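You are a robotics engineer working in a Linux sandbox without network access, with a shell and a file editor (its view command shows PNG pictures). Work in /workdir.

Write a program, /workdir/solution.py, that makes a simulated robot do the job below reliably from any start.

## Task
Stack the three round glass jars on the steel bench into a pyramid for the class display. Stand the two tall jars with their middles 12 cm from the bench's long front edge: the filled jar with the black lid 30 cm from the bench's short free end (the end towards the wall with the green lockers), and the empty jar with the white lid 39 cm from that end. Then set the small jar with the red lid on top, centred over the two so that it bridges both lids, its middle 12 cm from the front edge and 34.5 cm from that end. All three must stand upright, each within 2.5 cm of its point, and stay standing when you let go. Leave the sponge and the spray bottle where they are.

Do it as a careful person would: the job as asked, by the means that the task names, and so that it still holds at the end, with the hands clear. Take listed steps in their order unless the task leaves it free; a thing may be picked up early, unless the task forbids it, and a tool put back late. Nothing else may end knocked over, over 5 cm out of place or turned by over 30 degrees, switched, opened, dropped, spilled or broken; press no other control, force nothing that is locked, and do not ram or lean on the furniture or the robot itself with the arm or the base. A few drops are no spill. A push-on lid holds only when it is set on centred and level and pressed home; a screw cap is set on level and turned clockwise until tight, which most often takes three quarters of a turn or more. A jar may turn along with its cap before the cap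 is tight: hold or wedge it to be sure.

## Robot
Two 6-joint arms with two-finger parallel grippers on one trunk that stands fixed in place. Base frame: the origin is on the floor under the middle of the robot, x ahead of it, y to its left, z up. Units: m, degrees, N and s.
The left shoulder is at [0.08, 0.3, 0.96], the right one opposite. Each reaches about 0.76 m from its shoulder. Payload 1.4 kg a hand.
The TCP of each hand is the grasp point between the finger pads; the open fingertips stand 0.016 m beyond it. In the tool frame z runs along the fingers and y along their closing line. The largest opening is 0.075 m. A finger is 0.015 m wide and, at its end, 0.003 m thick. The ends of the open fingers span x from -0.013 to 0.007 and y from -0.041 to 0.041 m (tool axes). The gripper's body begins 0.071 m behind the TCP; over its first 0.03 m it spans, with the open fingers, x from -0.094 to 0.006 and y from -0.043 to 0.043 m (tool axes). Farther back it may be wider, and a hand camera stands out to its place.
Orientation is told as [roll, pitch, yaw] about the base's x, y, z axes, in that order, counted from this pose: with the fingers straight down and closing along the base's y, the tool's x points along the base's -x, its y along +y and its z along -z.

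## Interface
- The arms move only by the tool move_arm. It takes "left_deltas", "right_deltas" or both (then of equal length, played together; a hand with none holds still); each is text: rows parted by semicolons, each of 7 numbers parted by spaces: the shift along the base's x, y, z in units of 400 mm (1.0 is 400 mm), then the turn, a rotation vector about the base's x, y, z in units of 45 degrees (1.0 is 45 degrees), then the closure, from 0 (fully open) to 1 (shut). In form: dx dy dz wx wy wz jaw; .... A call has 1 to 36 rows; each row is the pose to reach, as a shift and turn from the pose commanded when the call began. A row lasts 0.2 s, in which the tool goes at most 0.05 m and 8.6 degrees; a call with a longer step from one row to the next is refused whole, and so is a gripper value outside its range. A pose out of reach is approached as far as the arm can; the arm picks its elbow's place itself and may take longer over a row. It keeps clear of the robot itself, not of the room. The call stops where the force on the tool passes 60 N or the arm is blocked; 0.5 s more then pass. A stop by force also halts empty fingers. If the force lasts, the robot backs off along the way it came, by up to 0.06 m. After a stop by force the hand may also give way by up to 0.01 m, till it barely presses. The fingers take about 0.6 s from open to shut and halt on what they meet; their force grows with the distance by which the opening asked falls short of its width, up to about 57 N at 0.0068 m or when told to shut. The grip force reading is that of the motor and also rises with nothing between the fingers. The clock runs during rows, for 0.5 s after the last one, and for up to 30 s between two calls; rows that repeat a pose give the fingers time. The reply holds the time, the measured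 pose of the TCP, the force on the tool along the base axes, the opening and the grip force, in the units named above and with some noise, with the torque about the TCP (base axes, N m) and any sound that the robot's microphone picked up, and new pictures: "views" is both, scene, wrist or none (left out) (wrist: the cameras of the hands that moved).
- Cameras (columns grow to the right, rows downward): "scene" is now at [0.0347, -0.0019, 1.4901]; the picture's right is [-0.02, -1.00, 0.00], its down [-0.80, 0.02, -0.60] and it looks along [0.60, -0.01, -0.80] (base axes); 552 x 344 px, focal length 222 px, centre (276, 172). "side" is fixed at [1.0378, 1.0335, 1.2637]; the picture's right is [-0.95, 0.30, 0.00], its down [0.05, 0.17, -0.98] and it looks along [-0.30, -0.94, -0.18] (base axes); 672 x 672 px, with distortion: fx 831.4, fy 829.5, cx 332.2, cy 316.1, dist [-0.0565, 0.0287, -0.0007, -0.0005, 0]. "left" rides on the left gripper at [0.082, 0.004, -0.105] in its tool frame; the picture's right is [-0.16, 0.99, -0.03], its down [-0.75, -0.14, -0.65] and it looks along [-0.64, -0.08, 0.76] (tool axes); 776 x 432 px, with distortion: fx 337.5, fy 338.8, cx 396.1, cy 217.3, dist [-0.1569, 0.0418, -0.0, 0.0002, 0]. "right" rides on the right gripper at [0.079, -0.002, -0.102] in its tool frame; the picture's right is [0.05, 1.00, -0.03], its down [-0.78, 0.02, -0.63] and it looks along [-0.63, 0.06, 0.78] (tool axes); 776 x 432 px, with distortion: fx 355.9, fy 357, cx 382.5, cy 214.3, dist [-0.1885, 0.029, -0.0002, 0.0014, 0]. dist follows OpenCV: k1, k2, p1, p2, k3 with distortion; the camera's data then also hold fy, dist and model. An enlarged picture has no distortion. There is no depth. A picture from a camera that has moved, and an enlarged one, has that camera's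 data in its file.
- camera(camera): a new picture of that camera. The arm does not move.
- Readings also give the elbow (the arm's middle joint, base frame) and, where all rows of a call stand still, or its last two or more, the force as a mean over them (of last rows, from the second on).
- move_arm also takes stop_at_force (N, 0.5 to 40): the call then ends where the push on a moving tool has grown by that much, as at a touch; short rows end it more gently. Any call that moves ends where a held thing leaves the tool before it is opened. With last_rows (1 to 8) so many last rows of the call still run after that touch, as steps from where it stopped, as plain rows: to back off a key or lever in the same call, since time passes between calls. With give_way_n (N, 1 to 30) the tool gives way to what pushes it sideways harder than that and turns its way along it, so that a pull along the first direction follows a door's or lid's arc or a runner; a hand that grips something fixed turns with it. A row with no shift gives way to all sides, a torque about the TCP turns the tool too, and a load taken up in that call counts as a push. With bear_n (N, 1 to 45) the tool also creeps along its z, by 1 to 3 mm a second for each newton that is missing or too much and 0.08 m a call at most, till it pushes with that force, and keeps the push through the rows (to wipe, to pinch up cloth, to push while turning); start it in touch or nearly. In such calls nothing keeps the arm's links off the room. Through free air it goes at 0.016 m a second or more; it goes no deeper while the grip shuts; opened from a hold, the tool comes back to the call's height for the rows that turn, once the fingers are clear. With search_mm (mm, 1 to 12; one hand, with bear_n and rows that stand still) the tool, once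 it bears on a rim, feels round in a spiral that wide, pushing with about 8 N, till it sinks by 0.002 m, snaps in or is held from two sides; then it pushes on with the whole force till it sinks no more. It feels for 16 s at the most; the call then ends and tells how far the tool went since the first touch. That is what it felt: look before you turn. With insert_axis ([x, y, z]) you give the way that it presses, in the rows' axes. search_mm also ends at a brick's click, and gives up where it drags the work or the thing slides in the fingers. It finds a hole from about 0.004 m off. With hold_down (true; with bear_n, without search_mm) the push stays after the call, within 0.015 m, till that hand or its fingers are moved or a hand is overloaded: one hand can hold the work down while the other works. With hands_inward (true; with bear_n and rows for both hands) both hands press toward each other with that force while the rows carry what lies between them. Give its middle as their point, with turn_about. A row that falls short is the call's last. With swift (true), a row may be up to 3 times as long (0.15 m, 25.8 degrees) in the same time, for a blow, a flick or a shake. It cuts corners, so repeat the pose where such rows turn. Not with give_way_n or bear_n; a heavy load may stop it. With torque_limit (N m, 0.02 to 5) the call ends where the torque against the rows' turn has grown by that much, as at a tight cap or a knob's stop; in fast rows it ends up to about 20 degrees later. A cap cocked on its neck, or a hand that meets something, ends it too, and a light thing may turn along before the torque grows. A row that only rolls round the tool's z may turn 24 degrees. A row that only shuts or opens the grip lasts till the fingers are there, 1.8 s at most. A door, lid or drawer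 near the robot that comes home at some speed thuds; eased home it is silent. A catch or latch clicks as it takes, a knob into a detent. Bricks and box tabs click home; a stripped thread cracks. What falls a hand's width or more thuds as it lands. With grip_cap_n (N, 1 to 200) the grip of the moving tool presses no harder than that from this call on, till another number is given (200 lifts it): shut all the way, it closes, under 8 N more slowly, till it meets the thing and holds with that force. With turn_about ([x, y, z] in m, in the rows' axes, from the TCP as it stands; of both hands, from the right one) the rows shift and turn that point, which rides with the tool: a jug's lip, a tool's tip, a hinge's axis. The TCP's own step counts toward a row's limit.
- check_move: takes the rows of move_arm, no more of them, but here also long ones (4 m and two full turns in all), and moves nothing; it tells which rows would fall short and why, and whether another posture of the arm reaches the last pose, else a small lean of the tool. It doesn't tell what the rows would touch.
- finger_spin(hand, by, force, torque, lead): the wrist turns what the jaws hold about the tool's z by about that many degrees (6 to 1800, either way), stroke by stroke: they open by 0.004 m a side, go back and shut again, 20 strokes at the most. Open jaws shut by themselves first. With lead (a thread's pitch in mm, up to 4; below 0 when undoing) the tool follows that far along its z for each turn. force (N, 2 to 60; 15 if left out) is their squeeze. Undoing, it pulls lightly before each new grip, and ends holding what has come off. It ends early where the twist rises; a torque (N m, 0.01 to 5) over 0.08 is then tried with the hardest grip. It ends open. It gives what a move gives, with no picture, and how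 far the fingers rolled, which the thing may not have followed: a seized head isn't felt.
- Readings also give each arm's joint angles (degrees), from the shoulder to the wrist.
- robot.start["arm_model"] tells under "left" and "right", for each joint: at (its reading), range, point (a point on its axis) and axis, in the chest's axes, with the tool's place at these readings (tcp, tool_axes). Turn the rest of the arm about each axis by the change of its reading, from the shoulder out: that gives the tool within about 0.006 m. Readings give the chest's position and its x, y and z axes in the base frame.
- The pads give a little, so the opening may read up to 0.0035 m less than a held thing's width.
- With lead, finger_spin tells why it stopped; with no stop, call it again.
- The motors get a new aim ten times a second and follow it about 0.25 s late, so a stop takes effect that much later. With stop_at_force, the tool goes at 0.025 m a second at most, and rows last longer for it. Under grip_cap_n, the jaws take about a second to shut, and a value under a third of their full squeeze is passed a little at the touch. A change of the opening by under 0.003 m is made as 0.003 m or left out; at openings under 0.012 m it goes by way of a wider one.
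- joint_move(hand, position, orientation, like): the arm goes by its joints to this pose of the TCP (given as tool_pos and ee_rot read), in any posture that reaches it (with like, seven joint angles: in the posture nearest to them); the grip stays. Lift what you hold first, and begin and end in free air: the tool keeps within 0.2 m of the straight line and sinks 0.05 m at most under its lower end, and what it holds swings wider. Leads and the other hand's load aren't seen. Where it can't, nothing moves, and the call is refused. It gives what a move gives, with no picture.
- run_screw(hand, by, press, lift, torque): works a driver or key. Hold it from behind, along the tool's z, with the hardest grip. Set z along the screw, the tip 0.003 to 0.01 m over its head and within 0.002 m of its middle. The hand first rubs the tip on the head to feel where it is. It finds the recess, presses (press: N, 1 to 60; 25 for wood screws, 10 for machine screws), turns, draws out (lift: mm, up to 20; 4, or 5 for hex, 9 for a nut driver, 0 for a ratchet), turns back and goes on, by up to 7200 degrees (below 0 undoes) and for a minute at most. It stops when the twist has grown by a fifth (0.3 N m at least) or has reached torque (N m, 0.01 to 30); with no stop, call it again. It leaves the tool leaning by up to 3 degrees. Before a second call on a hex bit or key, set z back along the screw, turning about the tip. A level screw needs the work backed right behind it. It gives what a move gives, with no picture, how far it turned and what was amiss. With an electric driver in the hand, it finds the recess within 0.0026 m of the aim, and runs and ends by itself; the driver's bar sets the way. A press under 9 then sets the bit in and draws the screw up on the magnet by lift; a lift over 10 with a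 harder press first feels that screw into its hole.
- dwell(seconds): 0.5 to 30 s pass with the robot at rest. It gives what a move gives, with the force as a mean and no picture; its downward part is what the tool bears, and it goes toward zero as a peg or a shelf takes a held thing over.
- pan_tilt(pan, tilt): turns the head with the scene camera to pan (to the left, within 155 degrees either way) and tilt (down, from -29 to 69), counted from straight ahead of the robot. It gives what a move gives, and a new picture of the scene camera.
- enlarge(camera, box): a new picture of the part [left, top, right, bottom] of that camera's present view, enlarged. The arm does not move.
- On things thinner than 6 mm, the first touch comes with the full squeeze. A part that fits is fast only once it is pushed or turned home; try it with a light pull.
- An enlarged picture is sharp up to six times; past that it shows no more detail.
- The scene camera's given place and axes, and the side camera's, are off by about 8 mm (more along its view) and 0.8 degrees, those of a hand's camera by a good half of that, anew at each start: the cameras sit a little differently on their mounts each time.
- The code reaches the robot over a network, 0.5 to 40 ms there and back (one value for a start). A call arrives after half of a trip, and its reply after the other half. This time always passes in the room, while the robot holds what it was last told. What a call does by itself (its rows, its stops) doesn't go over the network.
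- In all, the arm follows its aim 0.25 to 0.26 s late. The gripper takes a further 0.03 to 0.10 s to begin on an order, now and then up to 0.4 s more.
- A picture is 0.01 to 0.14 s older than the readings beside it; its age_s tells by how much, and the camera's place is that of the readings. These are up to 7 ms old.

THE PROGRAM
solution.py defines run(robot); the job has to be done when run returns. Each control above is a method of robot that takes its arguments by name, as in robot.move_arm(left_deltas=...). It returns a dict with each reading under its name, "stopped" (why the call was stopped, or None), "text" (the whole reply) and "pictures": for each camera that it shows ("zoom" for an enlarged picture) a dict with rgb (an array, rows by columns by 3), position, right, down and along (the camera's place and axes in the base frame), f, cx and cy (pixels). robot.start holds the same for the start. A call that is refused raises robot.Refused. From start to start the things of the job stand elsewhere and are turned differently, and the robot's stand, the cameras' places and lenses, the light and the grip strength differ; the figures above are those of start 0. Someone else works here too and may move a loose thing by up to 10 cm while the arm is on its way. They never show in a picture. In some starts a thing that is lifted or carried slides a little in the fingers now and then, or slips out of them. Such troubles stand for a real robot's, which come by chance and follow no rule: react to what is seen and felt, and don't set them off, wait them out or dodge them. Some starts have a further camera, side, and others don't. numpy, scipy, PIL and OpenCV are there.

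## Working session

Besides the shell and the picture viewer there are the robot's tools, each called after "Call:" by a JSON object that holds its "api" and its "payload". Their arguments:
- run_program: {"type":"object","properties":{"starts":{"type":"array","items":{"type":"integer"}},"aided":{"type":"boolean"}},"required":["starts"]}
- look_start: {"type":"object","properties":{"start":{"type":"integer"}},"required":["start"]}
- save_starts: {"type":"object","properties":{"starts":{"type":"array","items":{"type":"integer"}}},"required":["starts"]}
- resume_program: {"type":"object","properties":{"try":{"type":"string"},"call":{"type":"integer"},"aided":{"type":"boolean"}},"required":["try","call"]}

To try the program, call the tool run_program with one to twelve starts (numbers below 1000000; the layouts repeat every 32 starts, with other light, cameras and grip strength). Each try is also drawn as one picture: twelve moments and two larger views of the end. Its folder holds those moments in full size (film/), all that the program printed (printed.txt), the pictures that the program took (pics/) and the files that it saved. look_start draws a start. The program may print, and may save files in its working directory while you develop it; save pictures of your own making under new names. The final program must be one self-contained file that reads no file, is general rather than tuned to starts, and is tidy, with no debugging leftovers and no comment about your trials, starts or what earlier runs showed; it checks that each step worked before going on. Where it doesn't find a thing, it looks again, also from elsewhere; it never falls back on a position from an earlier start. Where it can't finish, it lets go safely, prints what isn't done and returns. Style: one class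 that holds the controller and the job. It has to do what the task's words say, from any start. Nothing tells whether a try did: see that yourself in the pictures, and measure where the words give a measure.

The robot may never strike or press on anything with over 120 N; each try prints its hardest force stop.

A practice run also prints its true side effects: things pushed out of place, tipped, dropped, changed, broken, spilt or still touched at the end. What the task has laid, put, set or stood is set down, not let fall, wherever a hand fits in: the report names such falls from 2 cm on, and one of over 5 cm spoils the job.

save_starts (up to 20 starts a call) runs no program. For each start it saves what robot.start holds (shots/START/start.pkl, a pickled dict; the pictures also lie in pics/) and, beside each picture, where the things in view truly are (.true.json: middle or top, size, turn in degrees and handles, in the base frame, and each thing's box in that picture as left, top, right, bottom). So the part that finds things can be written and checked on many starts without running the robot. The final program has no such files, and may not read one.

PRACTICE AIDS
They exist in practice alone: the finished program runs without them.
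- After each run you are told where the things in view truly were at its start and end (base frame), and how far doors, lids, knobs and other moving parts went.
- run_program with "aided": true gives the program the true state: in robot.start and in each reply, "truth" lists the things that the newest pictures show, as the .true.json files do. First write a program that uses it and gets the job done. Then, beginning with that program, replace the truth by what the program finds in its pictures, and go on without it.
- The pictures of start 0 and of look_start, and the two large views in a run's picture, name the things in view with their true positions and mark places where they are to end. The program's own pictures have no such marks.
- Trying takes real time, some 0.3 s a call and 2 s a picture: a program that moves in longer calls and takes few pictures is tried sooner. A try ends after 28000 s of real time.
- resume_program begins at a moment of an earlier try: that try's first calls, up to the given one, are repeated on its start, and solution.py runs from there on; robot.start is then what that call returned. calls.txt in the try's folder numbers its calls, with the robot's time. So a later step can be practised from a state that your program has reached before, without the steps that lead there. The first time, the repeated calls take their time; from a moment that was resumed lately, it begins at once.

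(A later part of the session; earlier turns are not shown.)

```bash
cd /workdir && cat build.sh && wc -l src/*.py dev/*.py && cat src/00_head.py src/10_motion.py
```

```text
#!/bin/bash
cd /workdir; cat src/*.py > solution.py; [ "$1" = clean ] || cat dev/debug_tail.py >> solution.py; python3 -c "import solution"
   111 src/00_head.py
   101 src/10_motion.py
   178 src/20_vision.py
   155 src/30_scene.py
   134 src/40_plan.py
   185 src/50_job.py
     5 dev/acc.py
    30 dev/base_explore.py
    38 dev/collect_tail.py
    12 dev/data.py
    67 dev/debug_tail.py
     4 dev/ed.py
    71 dev/exp_tail.py
    19 dev/fits.py
    31 dev/fric.py
     7 dev/fric2.py
    29 dev/grid.py
    28 dev/ident.py
    26 dev/kin.py
    12 dev/mont.py
    83 dev/motion_v0.py
    32 dev/prof.py
    12 dev/t0.py
    19 dev/t_avg.py
    20 dev/t_bench.py
    40 dev/t_fing.py
    18 dev/t_hand.py
    34 dev/t_plan.py
    19 dev/t_prof.py
    36 dev/t_scene.py
    14 dev/tile.py
    14 dev/truths.py
   150 dev/vis.py
  1734 total
"""Stack three glass jars into a pyramid near the front edge of the steel bench.

The head camera measures the jars against the bench's edges. A hand then steers onto a jar's lid
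with its own camera, carries the jar round the other things and sets it down by feel. After every
carry the bench is surveyed anew, and whatever is not yet in its place is done next.
"""
from collections import namedtuple

import cv2
import numpy as np
from scipy.spatial.transform import Rotation

Jar = namedtuple("Jar", "lid body height weight lid_colour body_colour")
Sighting = namedtuple("Sighting", "score top axis")
Plan = namedtuple("Plan", "cost hand route")

# Nominal radii, height (m) and weight (N); the colours weigh a picture's red, dark and yellow maps.
JARS = {
    "black": Jar(0.0340, 0.040, 0.1100, 3.5, (-0.3, 0.15, -0.1), (-0.1, -0.1, 0.15)),
    "white": Jar(0.0358, 0.042, 0.1115, 1.3, (-0.3, -0.15, -0.2), (0.0, -0.15, -0.2)),
    "red": Jar(0.0306, 0.036, 0.0700, 3.0, (0.2, 0.0, 0.0), (-0.05, 0.0, 0.1)),
}
# Distances from the bench's free end and from its front edge.
POINTS = {"black": (0.30, 0.12), "white": (0.39, 0.12), "red": (0.345, 0.12)}
BENCH_HEIGHT = 0.88
HEAD_POSES = ((0, 50), (-25, 58), (25, 45))

SIDE = {"left": 1.0, "right": -1.0}
UP = np.array([0.0, 0.0, 1.0])
FINGERS_AHEAD = np.array([[0.0, 0.0, 1.0], [0.0, 1.0, 0.0], [-1.0, 0.0, 0.0]])
FINGERS_DOWN = np.diag([-1.0, 1.0, -1.0])
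UPPER_ARM, FOREARM, FOREARM_KINK, WRIST_LINK = 0.264, 0.2522, 13.76, 0.074
WRIST_TO_TCP = np.array([0.044, 0.0, 0.1663])
JOINT_LOW = np.array([-140.0, -88.0, FOREARM_KINK, -88.0, -88.0, -118.0])
JOINT_HIGH = np.array([140.0, 118.0, 175.0, 88.0, 88.0, 118.0])
# How far each joint trails its command: through friction (degrees), and under load (degrees per N m).
DEAD_BAND = np.array([0.22, 0.8, 0.5, 0.5, 0.38, 0.3])
SOFTNESS = np.degrees(1 / np.array([80.0, 80.0, 80.0, 10.0, 10.0, 10.0]))

# One open finger as the hand camera sees it (tool frame), with a weight for each stretch.
FINGER_OUTLINE = np.array([(-35, 38.3, -22), (-23, 38.3, -3), (-7.2, 38.3, 16), (5.6, 38.3, 16),
                           (5.6, 40.4, 16), (5.6, 45.2, -11.4), (5.6, 55.4, -36)]) / 1000
FINGER_WEIGHTS = (0.6, 1.0, 1.0, 0.3, 1.3, 1.0)
# Balls (tool x, y, z and radius) that cover the fingers, the camera with its stalk, and the wrist.
HAND_BALLS = np.array([(0, 38, 10, 7), (0, -38, 10, 7), (-3, 40, -10, 9), (-3, -40, -10, 9),
                       (-8, 43, -35, 15), (-8, -43, -35, 15), (-15, 45, -62, 23), (-15, -45, -62, 23),
                       (82, 0, -105, 25), (45, 0, -118, 12), (-44, 0, -130, 40), (-44, 0, -235, 45)]) / 1000
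OPENING, PAYLOAD = 0.075, 16.0
GRIP_DEPTH = 0.012
CARRY_HEIGHT = 0.03
# Stations on the way to a lid: how far the hand stands back from the grip, and how far above it.
HOVER = (0.13, 0.13)
FIRST_LOOKS = ((0.11, 0.06), (0.15, 0.05), (0.09, 0.04))
APPROACH = ((0.068, 0.022), (0.036, 0.0), (0.02, 0.0), (0.0, 0.0))
# Costs from which a plan nearly brushes something, and from which it hits something or is out of reach.
CRAMPED, HOPELESS = 6.0, 45.0
MOST_CARRIES = 24


def unit(vector):
    return vector / np.linalg.norm(vector)


def turn(axes, angles):
    return Rotation.from_euler(axes, angles, degrees=True).as_matrix()


def heading(yaw):
    return np.array([np.cos(np.radians(yaw)), np.sin(np.radians(yaw)), 0.0])


def attitude(yaw, dip):
    """Tool axes with the fingers pointing towards yaw, dip degrees below level, and closing level."""
    return turn("ZY", [yaw, dip]) @ FINGERS_AHEAD


def between(first, last, shares):
    """The attitudes that lie these shares of the way from one attitude to another."""
    spin = Rotation.from_matrix(last @ first.T).as_rotvec()
    return Rotation.from_rotvec(np.outer(shares, spin)).as_matrix().reshape(*np.shape(shares), 3, 3) @ first


def apart(one, other):
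    """Distance seen from above."""
    return np.linalg.norm(one[..., :2] - other[..., :2], axis=-1)


def ramp(value, low, high):
    return np.clip((value - low) / (high - low), 0, 1)


class JarStacker:
    """Places are kept as the head camera sees them; each hand learns how its readings differ."""

    def __init__(self, robot):
        self.robot = robot
        self.state = robot.start
        self.random = np.random.default_rng(0)
        self.command = {hand: self.reading(hand) for hand in SIDE}
        self.jaw = {hand: 0.0 for hand in SIDE}
        self.load = {hand: 0.0 for hand in SIDE}
        self.lag = {hand: np.zeros(6) for hand in SIDE}
        self.shift = {hand: np.zeros(3) for hand in SIDE}
        self.skew = {hand: np.eye(3) for hand in SIDE}
        self.mount = {}
        self.size = 1.0
        self.bench_z = BENCH_HEIGHT
        self.view = self.corner = self.bench_axes = None
        self.tops, self.axes = {}, {}
        self.clutter = []

    # ---------------------------------------------------------------- the arms

    def reading(self, hand):
        return np.array(self.state[hand + "_tool_pos"]), turn("xyz", self.state[hand + "_ee_rot"]) @ FINGERS_DOWN

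    def pose(self, hand):
        pos, rot = self.reading(hand)
        return pos - self.shift[hand], rot @ self.skew[hand].T

    @staticmethod
    def joints(hand, pos, rot):
        """Joint angles for TCP poses (arrays of any leading shape); out of reach, the elbow is straight."""
        wrist = pos - rot @ WRIST_TO_TCP - [0.06, 0.3 * SIDE[hand], 0.96]
        swing = np.arctan2(wrist[..., 1], wrist[..., 0])
        cos, sin = np.cos(swing)[..., None], np.sin(swing)[..., None]
        out, across = cos * rot[..., 0, :] + sin * rot[..., 1, :], cos * rot[..., 1, :] - sin * rot[..., 0, :]
        pitch = np.arctan2(-rot[..., 2, 2], out[..., 2])
        yaw = np.arcsin(np.clip(across[..., 2], -1, 1))
        roll = np.arctan2(across[..., 0], across[..., 1])
        far = np.hypot(wrist[..., 0], wrist[..., 1]) - 0.02 - WRIST_LINK * np.cos(pitch)
        high = wrist[..., 2] + WRIST_LINK * np.sin(pitch)
        bend = np.arccos(np.clip((far**2 + high**2 - UPPER_ARM**2 - FOREARM**2) / (2 * UPPER_ARM * FOREARM), -1, 1))
        shoulder = np.arctan2(far, high) - np.arctan2(FOREARM * np.sin(bend), UPPER_ARM + FOREARM * np.cos(bend))
        angles = np.stack([swing, shoulder, bend, pitch - shoulder - bend, yaw, roll], -1)
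        return np.degrees(angles) + [0, 0, FOREARM_KINK, 90 - FOREARM_KINK, 0, 0]

    @staticmethod
    def tool_pose(hand, angles):
        swing, shoulder, elbow, wrist, yaw, roll = angles
        pitch = shoulder + elbow - 90 + wrist
        leans = np.radians([shoulder, shoulder + elbow - FOREARM_KINK, pitch + 90])
        links = np.array([UPPER_ARM, FOREARM, WRIST_LINK])
        rot = turn("Z", swing) @ turn("YZX", [pitch, yaw, roll]) @ FINGERS_AHEAD
        pos = heading(swing) * (0.02 + links @ np.sin(leans)) + UP * (links @ np.cos(leans))
        return pos + rot @ WRIST_TO_TCP + [0.06, 0.3 * SIDE[hand], 0.96], rot

    def sag(self, hand, angles):
        """How many degrees each joint's command has to lead for each newton that the hand bears."""
        heights = np.array([self.tool_pose(hand, angles + nudge)[0][2] for nudge in 0.1 * np.eye(7, 6)])
        return SOFTNESS * (heights[:6] - heights[6]) / np.radians(0.1)

    def strain(self, hand):
        """The joint angles, and by how much their commands lead them."""
        angles = self.joints(hand, *self.reading(hand))
        return angles, self.joints(hand, *self.command[hand]) - angles

    def felt_load(self, hand):
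        """The weight that the hand bears, told by how far the soft joints give."""
        angles, lead = self.strain(hand)
        sag = self.sag(hand, angles) / DEAD_BAND
        return sag @ ((lead - self.lag[hand]) / DEAD_BAND) / (sag @ sag)

    def send(self, hand, poses, **options):
        """Command these poses, one a row; tells whether the call ran to its end."""
        origin, axes = self.command[hand]
        rows = [[*(pos - origin) / 0.4, *Rotation.from_matrix(rot @ axes.T).as_rotvec(degrees=True) / 45, self.jaw[hand]]
                for pos, rot in poses]
        text = ";".join(" ".join(f"{value:.5f}" for value in row) for row in rows)
        self.state = self.robot.move_arm(**{hand + "_deltas": text}, **options)
        reset = self.state["stopped"] or "commanded pose is now" in self.state["text"]
        self.command[hand] = self.reading(hand) if reset else poses[-1]
        return not self.state["stopped"]

    def move(self, hand, pos, rot, speed=0.15, **options):
        """Go straight to a pose, with the commands leading by what friction and the load will take."""
        pos, rot = pos + self.shift[hand], rot @ self.skew[hand]
        start, axes = self.reading(hand)
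        spin = Rotation.from_matrix(rot @ axes.T).magnitude()
        before, lead = self.strain(hand)
        sags = self.load[hand] * np.array([self.sag(hand, before), self.sag(hand, self.joints(hand, pos, rot))])
        lag = np.clip(lead - sags[0], -DEAD_BAND, DEAD_BAND)
        excess = lead - sags[0] - lag
        if not self.jaw[hand] and np.abs(excess).max() < 0.5:
            # A free joint rests within its friction, so a small excess is an error of the bookkeeping.
            self.command[hand], excess = self.tool_pose(hand, before + lag + excess / 2), excess / 2
        count = max(np.linalg.norm(pos - start) / (0.2 * speed), spin / 0.085, np.abs(excess).max(), 2)
        shares = np.linspace(0, 1, min(int(np.ceil(count)), 35) + 1)[1:]
        poses = []
        for share in shares - 0.3 * np.sin(2 * np.pi * shares) / (2 * np.pi):
            angles = self.joints(hand, start + share * (pos - start), between(axes, rot, share))
            lag, before = np.clip(lag + 12 * (angles - before), -DEAD_BAND, DEAD_BAND), angles
            poses.append(self.tool_pose(hand, angles + lag + (1 - share) * (sags[0] + excess) + share * sags[1]))
        self.lag[hand] = lag
        return self.send(hand, poses + poses[-1:], **options)

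    def set_jaw(self, hand, closure, **options):
        self.jaw[hand] = closure
        self.send(hand, [self.command[hand]] * 3, **options)

    def holds(self, hand, name):
        return self.jaw[hand] > 0 and self.state[hand + "_opening"] > 1.5 * JARS[name].lid

    def park(self, hand):
        self.move(hand, np.array([0.24, 0.42 * SIDE[hand], 1.12]) - self.shift[hand], attitude(25 * SIDE[hand], 50))

    def raise_hands(self):
        for hand in SIDE:
            x, y, z = self.pose(hand)[0]
            self.move(hand, np.array([min(x, 0.3), y, max(z, 1.06)]), attitude(0, 65))
            self.park(hand)
```

```bash
cd /workdir && cat src/20_vision.py src/30_scene.py
```

```text
    # ---------------------------------------------------------------- pictures

    @staticmethod
    def project(view, points):
        ray = points - view["position"]
        depth = np.maximum(ray @ view["along"], 0.01)
        x, y = ray @ view["right"] / depth, ray @ view["down"] / depth
        if "dist" in view:
            k1, k2, p1, p2, k3 = view["dist"]
            r2 = np.minimum(x * x + y * y, 3.0)
            gain = 1 + r2 * (k1 + r2 * (k2 + r2 * k3))
            x, y = (x * gain + 2 * p1 * x * y + p2 * (r2 + 2 * x * x),
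                    y * gain + 2 * p2 * x * y + p1 * (r2 + 2 * y * y))
        pixels = np.stack([view["cx"] + view["f"] * x, view["cy"] + view.get("fy", view["f"]) * y], -1)
        return (pixels - 0.5).astype(np.float32)

    def shifted(self, view, point, pixels):
        """The point at the same depth whose picture lies so many pixels further on."""
        wanted = self.project(view, point) + pixels
        scale = (point - view["position"]) @ view["along"] / view["f"]
        for _ in range(6):
            point = point + scale * (wanted - self.project(view, point)) @ np.array([view["right"], view["down"]])
        return point

    @staticmethod
    def at_height(view, point, height):
        """Where the camera's ray through a point passes that height."""
        ray = point - view["position"]
        return point + ray * (height - point[2]) / min(ray[2], -1e-3)

    @staticmethod
    def analyse(picture):
        """Add maps of the edges' directions and of the colours to a picture."""
        rgb = cv2.GaussianBlur(picture["rgb"].astype(np.float32), (0, 0), 0.7)
        gx, gy = cv2.Scharr(rgb, -1, 1, 0) / 32, cv2.Scharr(rgb, -1, 0, 1) / 32
        xx, xy, yy = (cv2.GaussianBlur(part.mean(-1), (0, 0), 0.8) for part in (gx * gx, gx * gy, gy * gy))
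        strongest = cv2.dilate(xx + yy, np.ones((5, 5), np.uint8)) + 1.5 + 3 * np.percentile(xx + yy, 25)
        bright = rgb.min(-1)
        red, green, blue = np.moveaxis(rgb / (np.median(rgb[bright >= np.median(bright)], axis=0) + 1), -1, 0)
        value = np.maximum(np.maximum(red, green), blue)
        redness = ramp((red - np.maximum(green, blue)) / (value + 0.05), 0.3, 0.45)
        maps = [(xx - yy) / strongest, 2 * xy / strongest, redness, ramp(value, 0.6, 0.4) * (1 - redness),
                ramp((np.minimum(red, green) - blue) / (value + 0.1), 0.12, 0.25) * (1 - redness)]
        return dict(picture, **{key: np.array(picture[key]) for key in ("position", "right", "down", "along")},
                    maps=np.dstack(maps).astype(np.float32),
                    green=ramp((green - np.maximum(red, blue)) / (value + 0.1), 0.08, 0.16),
                    blue=ramp((blue - red) / (value + 0.1), 0.25, 0.4) * (blue > green))

    def edge_template(self, view, curves):
        """Points on weighted curves, with the weights that reward an edge along each in the picture."""
        points, weights = [], []
        total = sum(max(weight, 0) for _, weight in curves)
        for curve, weight in curves:
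            if weight:
                dx, dy = np.diff(self.project(view, curve), axis=0).T
                normal = 2 * np.arctan2(dx, -dy)
                points.append((curve[1:] + curve[:-1]) / 2)
                weights.append(np.c_[np.cos(normal), np.sin(normal), np.zeros((len(dx), 3))] * weight / total / len(dx))
        return np.vstack(points), np.vstack(weights)

    def jar_template(self, view, name, top, axis):
        """The rims, outline and colours that a jar would show with the middle of its lid at top."""
        jar = JARS[name]
        lid, body, height = np.multiply(jar[:3], self.size)
        eye = view["position"] - top
        above = eye @ axis
        near = unit(eye - above * axis)
        side, distance = np.cross(axis, near), eye @ near

        def surface(radius, drop, angle):
            radius, drop, angle = (np.reshape(part, (-1, 1)) for part in (radius, drop, angle))
            return top - drop * axis + radius * (np.cos(angle) * near + np.sin(angle) * side)

        half = np.linspace(-1.4, 1.4, 21)
        curves = [(surface(lid - 0.0005, 0.0003, half), 1.0),
                  (surface(lid - 0.0007, 0.0, half + np.pi), np.clip(12 * above / distance - 0.5, 0, 1.3)),
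                  (surface(lid, 0.015, half), 0.25), (surface(lid, 0.0182, half), 0.4),
                  (surface(body - 0.001, height - 0.003, half), 0.5 if above > 0.2 else 0.0)]
        curves += [(surface(lid, [0.005, 0.010], angle), 0.02) for angle in half]
        flanks = [((lid, lid), (0.0015, 0.0135), 0.8), ((lid - 0.0015, body - 0.002), (0.0235, 0.031), 0.35),
                  ((body - 0.0004,) * 2, (0.036, height - 0.012), 0.6 if name == "white" else 0.3),
                  ((body - 0.0036,) * 2, (0.042, height - 0.012), 0.0 if name == "white" else 0.3)]
        flanks += [((lid + gap * np.linalg.norm(eye) / view["f"],) * 2, (0.002, 0.013), -0.2) for gap in (2.5, 4, 6)]
        for radii, drops, weight in flanks:
            radius, drop = np.linspace(*radii, 10), np.linspace(*drops, 10)
            slope = (radii[1] - radii[0]) / (drops[1] - drops[0])
            angle = np.arccos(np.clip((radius - slope * (above + drop)) / distance, -1, 1))
            if angle.max() < 2.1:
                curves += [(surface(radius, drop, angle), weight), (surface(radius, drop, -angle), weight)]
        points, weights = self.edge_template(view, curves)
        spots = np.linspace(-1, 1, 12)
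        for patch, colour in ((surface(lid, np.resize([0.004, 0.011], 12), spots), jar.lid_colour),
                              (surface(0.9 * body, np.resize([0.045, 0.058], 12), spots), jar.body_colour)):
            points = np.vstack([points, patch])
            weights = np.vstack([weights, np.tile([0, 0, *colour], (len(patch), 1)) / len(patch)])
        return points, weights

    @staticmethod
    def scores(view, pixels, weights):
        found = cv2.remap(view["maps"], pixels, None, cv2.INTER_LINEAR)
        return found.reshape(len(pixels), -1) @ weights.astype(np.float32).ravel()

    def slide(self, view, points, weights, pivot, span):
        """Slide a template over the picture by up to span pixels; gives its best score and pivot."""
        steps = np.linspace(-span, span, int(np.clip(2 * span, 9, 30 + min(span, 200) / 2)), dtype=np.float32)
        shifts = np.stack(np.meshgrid(steps, steps), -1).reshape(-1, 1, 2)
        scores = self.scores(view, self.project(view, points) + shifts, weights)
        return scores.max(), self.shifted(view, pivot, shifts[scores.argmax(), 0])

    def align(self, view, points, weights, pivot, spread):
        """Cross-entropy search for the small shift and turn that lay a template best on the picture."""
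        ray = unit(pivot - view["position"])
        across = unit(np.cross(view["down"], ray))
        frame = np.array([across, np.cross(ray, across), ray])
        mean, cover = np.zeros(6), np.eye(6)
        for _ in range(10):
            draws = self.random.multivariate_normal(mean, cover, 200)
            draws[0] = mean
            shifts, turns = (draws * spread)[:, :3] @ frame, (draws * spread)[:, 3:] @ frame
            moved = points + shifts[:, None] + np.cross(turns[:, None], points - pivot)
            scores = self.scores(view, self.project(view, moved), weights)
            order = np.argsort(0.001 * (draws**2).sum(1) - scores)[:25]
            mean, cover = draws[order].mean(0), 0.75 * np.cov(draws[order].T) + 0.25 * cover
        return scores[order[0]], shifts[order[0]], turns[order[0]]

    def sweep(self, view, name, seed, span, depths, rolls):
        """Sightings round a seed, for several distances and sideways leans, the best first."""
        ray = unit(seed.top - view["position"])
        found = []
        for further in depths:
            for roll in set(rolls):
                top, axis = seed.top + further * ray, Rotation.from_rotvec(ray * roll, degrees=True).apply(seed.axis)
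                found.append(Sighting(*self.slide(view, *self.jar_template(view, name, top, axis), top, span), axis))
        return sorted(found, key=lambda sighting: -sighting.score)

    def match_jar(self, view, name, guess, doubt, depth_doubt, lean=0.0, axis=UP):
        """The best sighting of a jar near a guess that may be off by so much across and along the view."""
        depth = np.linalg.norm(guess - view["position"])
        pixel = depth / view["f"]
        count = np.floor(depth_doubt / (0.035 * depth))
        seeds = self.sweep(view, name, Sighting(0, guess, axis), doubt / pixel,
                           np.arange(-count, count + 1) * 0.035 * depth, (-lean, 0, lean))
        depths = np.linspace(-1, 1, 5) * min(0.025 * depth, depth_doubt)
        seeds = [sighting for seed in seeds[:3] for sighting
                 in self.sweep(view, name, seed, max(0.003 / pixel, 3), depths, (-lean / 3, 0, lean / 3))[:2]]
        spread = np.array([0.7 * pixel, pixel, min(0.008 * depth, depth_doubt / 5), 0.025, 0.0, 0.012])
        colours = np.clip(JARS[name].lid_colour + JARS[name].body_colour, 0, None).sum()
        found = []
        for _, top, axis in seeds:
            score, shift, spin = self.align(view, *self.jar_template(view, name, top, axis), top, spread)
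            found.append(Sighting(score - 0.8 * colours, top + shift, Rotation.from_rotvec(spin).apply(axis)))
        return max(found, key=lambda sighting: sighting.score)

    def find_fingers(self, hand, view):
        """Learn from the open fingers' outline how far the hand's camera sits off its given place."""
        pos, rot = self.reading(hand)
        outlines = [pos + (FINGER_OUTLINE * [1, side, 1]) @ rot.T for side in (-1, 1)]
        points, weights = self.edge_template(view, [
            (np.linspace(one, other, int(2 + 10 * weight)), weight)
            for outline in outlines for one, other, weight in zip(outline, outline[1:], FINGER_WEIGHTS)])
        depths = np.outer(np.linspace(-0.025, 0.025, 21), unit(pos - view["position"]))
        _, seen = max((self.slide(view, points + further, weights, pos + further, 40) for further in depths),
                      key=lambda found: found[0])
        score, shift, _ = self.align(view, points + seen - pos, weights, seen, np.array([5, 8, 20, 0, 0, 80]) / 1e4)
        if score > self.mount.get(hand, (-1,))[0]:
            self.mount[hand] = score, (seen + shift - pos) @ rot

    def hand_view(self, hand):
        """A new picture of the hand's camera, with the camera placed by all that the hand has learnt."""
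        view = self.analyse(self.robot.camera(camera=hand)["pictures"][hand])
        if not self.jaw[hand] and self.mount.get(hand, (-1,))[0] < 0.6:
            self.find_fingers(hand, view)
        (read_pos, read_rot), (pos, rot) = self.reading(hand), self.pose(hand)
        view["position"] = pos + rot @ ((view["position"] - read_pos) @ read_rot - self.mount[hand][1])
        for key in ("right", "down", "along"):
            view[key] = rot @ (view[key] @ read_rot)
        return view

    # ---------------------------------------------------------------- the bench and what stands on it

    def lid_height(self, name, stacked=False):
        return self.bench_z + self.size * (JARS[name].height + stacked * JARS["white"].height)

    def stacked(self, name, top):
        return top[2] > self.lid_height(name) + 0.05

    def on_bench(self, place):
        """Distances from the bench's free end and from its front edge."""
        return (place - self.corner) @ self.bench_axes.T

    def head_view(self, pan, tilt):
        self.state = self.robot.pan_tilt(pan=pan, tilt=tilt)
        self.view = self.analyse(self.state["pictures"]["scene"])
        return self.view

    def close_up(self, view, point, width):
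        """An enlarged picture of the head camera that is so many metres wide at a point."""
        size = np.array(view["rgb"].shape[1::-1])
        half = size / 2 * min(width * view["f"] / ((point - view["position"]) @ view["along"]) / size[0], 1)
        middle = np.clip(self.project(view, point), half, size - half)
        box = [int(edge) for edge in (*(middle - half), *(middle + half))]
        return self.analyse(self.robot.enlarge(camera="scene", box=box)["pictures"]["zoom"])

    def candidates(self, view, name, height, axes=(UP,)):
        """The places within reach where a picture looks most like that jar, with its lid at that height."""
        rows, columns = view["rgb"].shape[:2]
        found = []
        for row in range(20, rows, 40):
            for column in range(20, columns, 40):
                point = self.shifted(view, view["position"] + view["along"], [column - view["cx"], row - view["cy"]])
                top = self.at_height(view, point, height)
                if top[0] > 0.15 and np.hypot(*top[:2]) < 1.1 and (self.corner is None or self.on_bench(top).min() > -0.05):
                    found += [Sighting(*self.slide(view, *self.jar_template(view, name, top, axis), top, 20), axis)
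                              for axis in axes]
        best = []
        for _, top, axis in sorted(found, key=lambda sighting: -sighting.score)[:20]:
            top = self.at_height(view, top, height)
            if all(apart(top, other) > 0.03 or axis @ other_axis < 0.8 for other, other_axis in best):
                best.append((top, axis))
        return best[:3]

    def guesses(self, view, name, expected):
        """Where to look for a jar: where it is expected, standing anywhere else, and at last on its side."""
        yield from ((top, UP) for top in expected)
        yield from self.candidates(view, name, self.lid_height(name))
        known = expected or list(self.tops.values())
        closer = self.close_up(view, np.mean(known, 0), 0.75) if known else view
        yield from self.candidates(closer, name, self.lid_height(name))
        if self.corner is not None:
            for picture in (closer, view):
                yield from self.candidates(picture, name, self.bench_z + JARS[name].body,
                                           [heading(yaw) for yaw in range(0, 360, 15)])

    def find_jar(self, view, name, expected):
        """Note where a jar's lid is and which way it points, once a close-up shows the jar clearly."""
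        for guess, axis in self.guesses(view, name, expected):
            close = self.close_up(view, guess - axis * JARS[name].height / 2, 0.32)
            score, top, seen_axis = self.match_jar(close, name, guess, 0.025, 0.14 if self.corner is None else 0.02,
                                                   0.0 if axis[2] else 8.0, axis)
            if score > 0.36:
                if not axis[2]:
                    top, foot = (self.at_height(view, point, self.bench_z + JARS[name].body * self.size)
                                 for point in (top, top - 0.05 * seen_axis))
                    axis = unit((top - foot) * [1, 1, 0])
                elif self.corner is not None:
                    top = self.at_height(view, top, self.lid_height(name, self.stacked(name, top)))
                self.tops[name], self.axes[name] = top, axis
                return

    def from_above(self, view, layer, origin, axes, ticks, **options):
        """A layer of the picture as it would look from above: rows along axes[0], columns along axes[1]."""
        grid = origin + ticks[:, None, None] * axes[0] + ticks[:, None] * axes[1]
        return cv2.remap(layer.astype(np.float32), self.project(view, grid), None, cv2.INTER_LINEAR, **options)

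    def fit_corner(self, view, yaw, step):
        """The best corner of a bright top round the jars whose front edge faces against yaw."""
        axes, ticks = np.array([heading(yaw + 90), heading(yaw)]), np.arange(-0.72, 0.6, step)
        origin = (np.array(list(self.tops.values())) @ axes.T).min(0) @ axes + UP * self.bench_z
        top = self.from_above(view, np.log(view["rgb"].mean(-1) + 10), origin, axes, ticks, borderMode=cv2.BORDER_REPLICATE)
        top = cv2.morphologyEx(cv2.blur(top, (3, 3)), cv2.MORPH_OPEN, np.ones((int(0.05 / step) | 1,) * 2, np.uint8))
        across_end, across_front = (np.tanh(5 * slope) for slope in np.gradient(top))
        end = cv2.blur(across_end, (int(0.45 / step), 1), anchor=(0, 0))
        front = cv2.blur(across_front, (1, int(0.6 / step)), anchor=(0, 0))
        score = np.sqrt(end.clip(0) * front.clip(0))[np.ix_(ticks < 0, ticks < 0)]
        return score.max(), yaw, origin + ticks[list(np.unravel_index(score.argmax(), score.shape))] @ axes, axes

    def find_bench(self, view):
        """Measure the workplace's size and the bench's height by the jars, then find its corner."""
        eye = view["position"][2]
        drop = np.median([(eye - top[2]) / self.size + JARS[name].height for name, top in self.tops.items()])
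        # Jars and bench grow together; part of what looks like growth is the camera's own error.
        self.size = 1 + 0.6 * (eye / (drop + BENCH_HEIGHT) - 1)
        self.bench_z = eye - self.size * drop
        self.tops = {name: self.at_height(view, top, self.lid_height(name)) for name, top in self.tops.items()}
        yaw = max(self.fit_corner(view, yaw, 0.005)[:2] for yaw in np.arange(-90, 90, 1.5))[1]
        score, _, corner, axes = max(self.fit_corner(view, yaw + more, 0.002) for more in np.linspace(-1.5, 1.5, 16))
        if score > 0.4:
            self.corner, self.bench_axes = corner, axes
        return score

    def find_clutter(self, view):
        """The sponge and the spray bottle as upright cylinders: x, y, height of the top, radius."""
        step = 0.005
        ticks = np.arange(0, 0.85, step)

        def seen(colour, height, blur):
            layer = self.from_above(view, view[colour], self.corner + UP * height, self.bench_axes, ticks)
            return cv2.GaussianBlur(layer, (0, 0), blur / step)[:, ticks < 0.6]

        def cylinder(cell, height, radius):
            return [*(self.corner + np.multiply(cell, step) @ self.bench_axes + UP * height), radius]

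        clutter = []
        green = seen("green", 0.032, 0.003) > 0.5
        _, labels, stats, _ = cv2.connectedComponentsWithStats(green.astype(np.uint8))
        for label in np.flatnonzero(stats[1:, cv2.CC_STAT_AREA] * step**2 > 0.0015) + 1:
            cells = np.argwhere(labels == label)
            lengthwise = np.linalg.eigh(np.cov(cells.T))[1][:, 1] * 0.02 / step
            clutter += [cylinder(cells.mean(0) + side * lengthwise, 0.034, 0.04) for side in (-1, 1)]
        bottle = seen("blue", 0.05, 0.025) + seen("blue", 0.21, 0.01) - 2 * seen("green", 0.05, 0.025)
        if bottle.max() > 0.2:
            cell = np.unravel_index(bottle.argmax(), bottle.shape)
            clutter.append(cylinder(cell, 0.28, 0.06))
        return clutter

    def survey(self, expected):
        """Find the jars, the bench and the clutter, turning the head elsewhere for what is missing."""
        self.tops, self.axes = {}, {}
        for pan, tilt in HEAD_POSES:
            view = self.head_view(pan, tilt)
            for name in JARS:
                if name not in self.tops:
                    self.find_jar(view, name, expected.get(name, []))
            if self.corner is None and self.tops:
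                self.find_bench(view)
            if self.corner is not None:
                if not self.clutter or (pan, tilt) == HEAD_POSES[0]:
                    self.clutter = self.find_clutter(view)
                if len(self.tops) == len(JARS):
                    return

    def others_moved(self, name):
        """Whether the head camera sees another jar standing away from where the survey found it."""
        others = [other for other in self.tops if other != name]
        if not others:
            return False
        view = self.close_up(self.view, np.mean([self.tops[other] for other in others], 0), 0.55)
        for other in others:
            for guess, _ in self.candidates(view, other, self.tops[other][2])[:1]:
                if apart(guess, self.tops[other]) > 0.012 and self.match_jar(view, other, guess, 0.005, 0.02).score > 0.42:
                    return True
        return False
```

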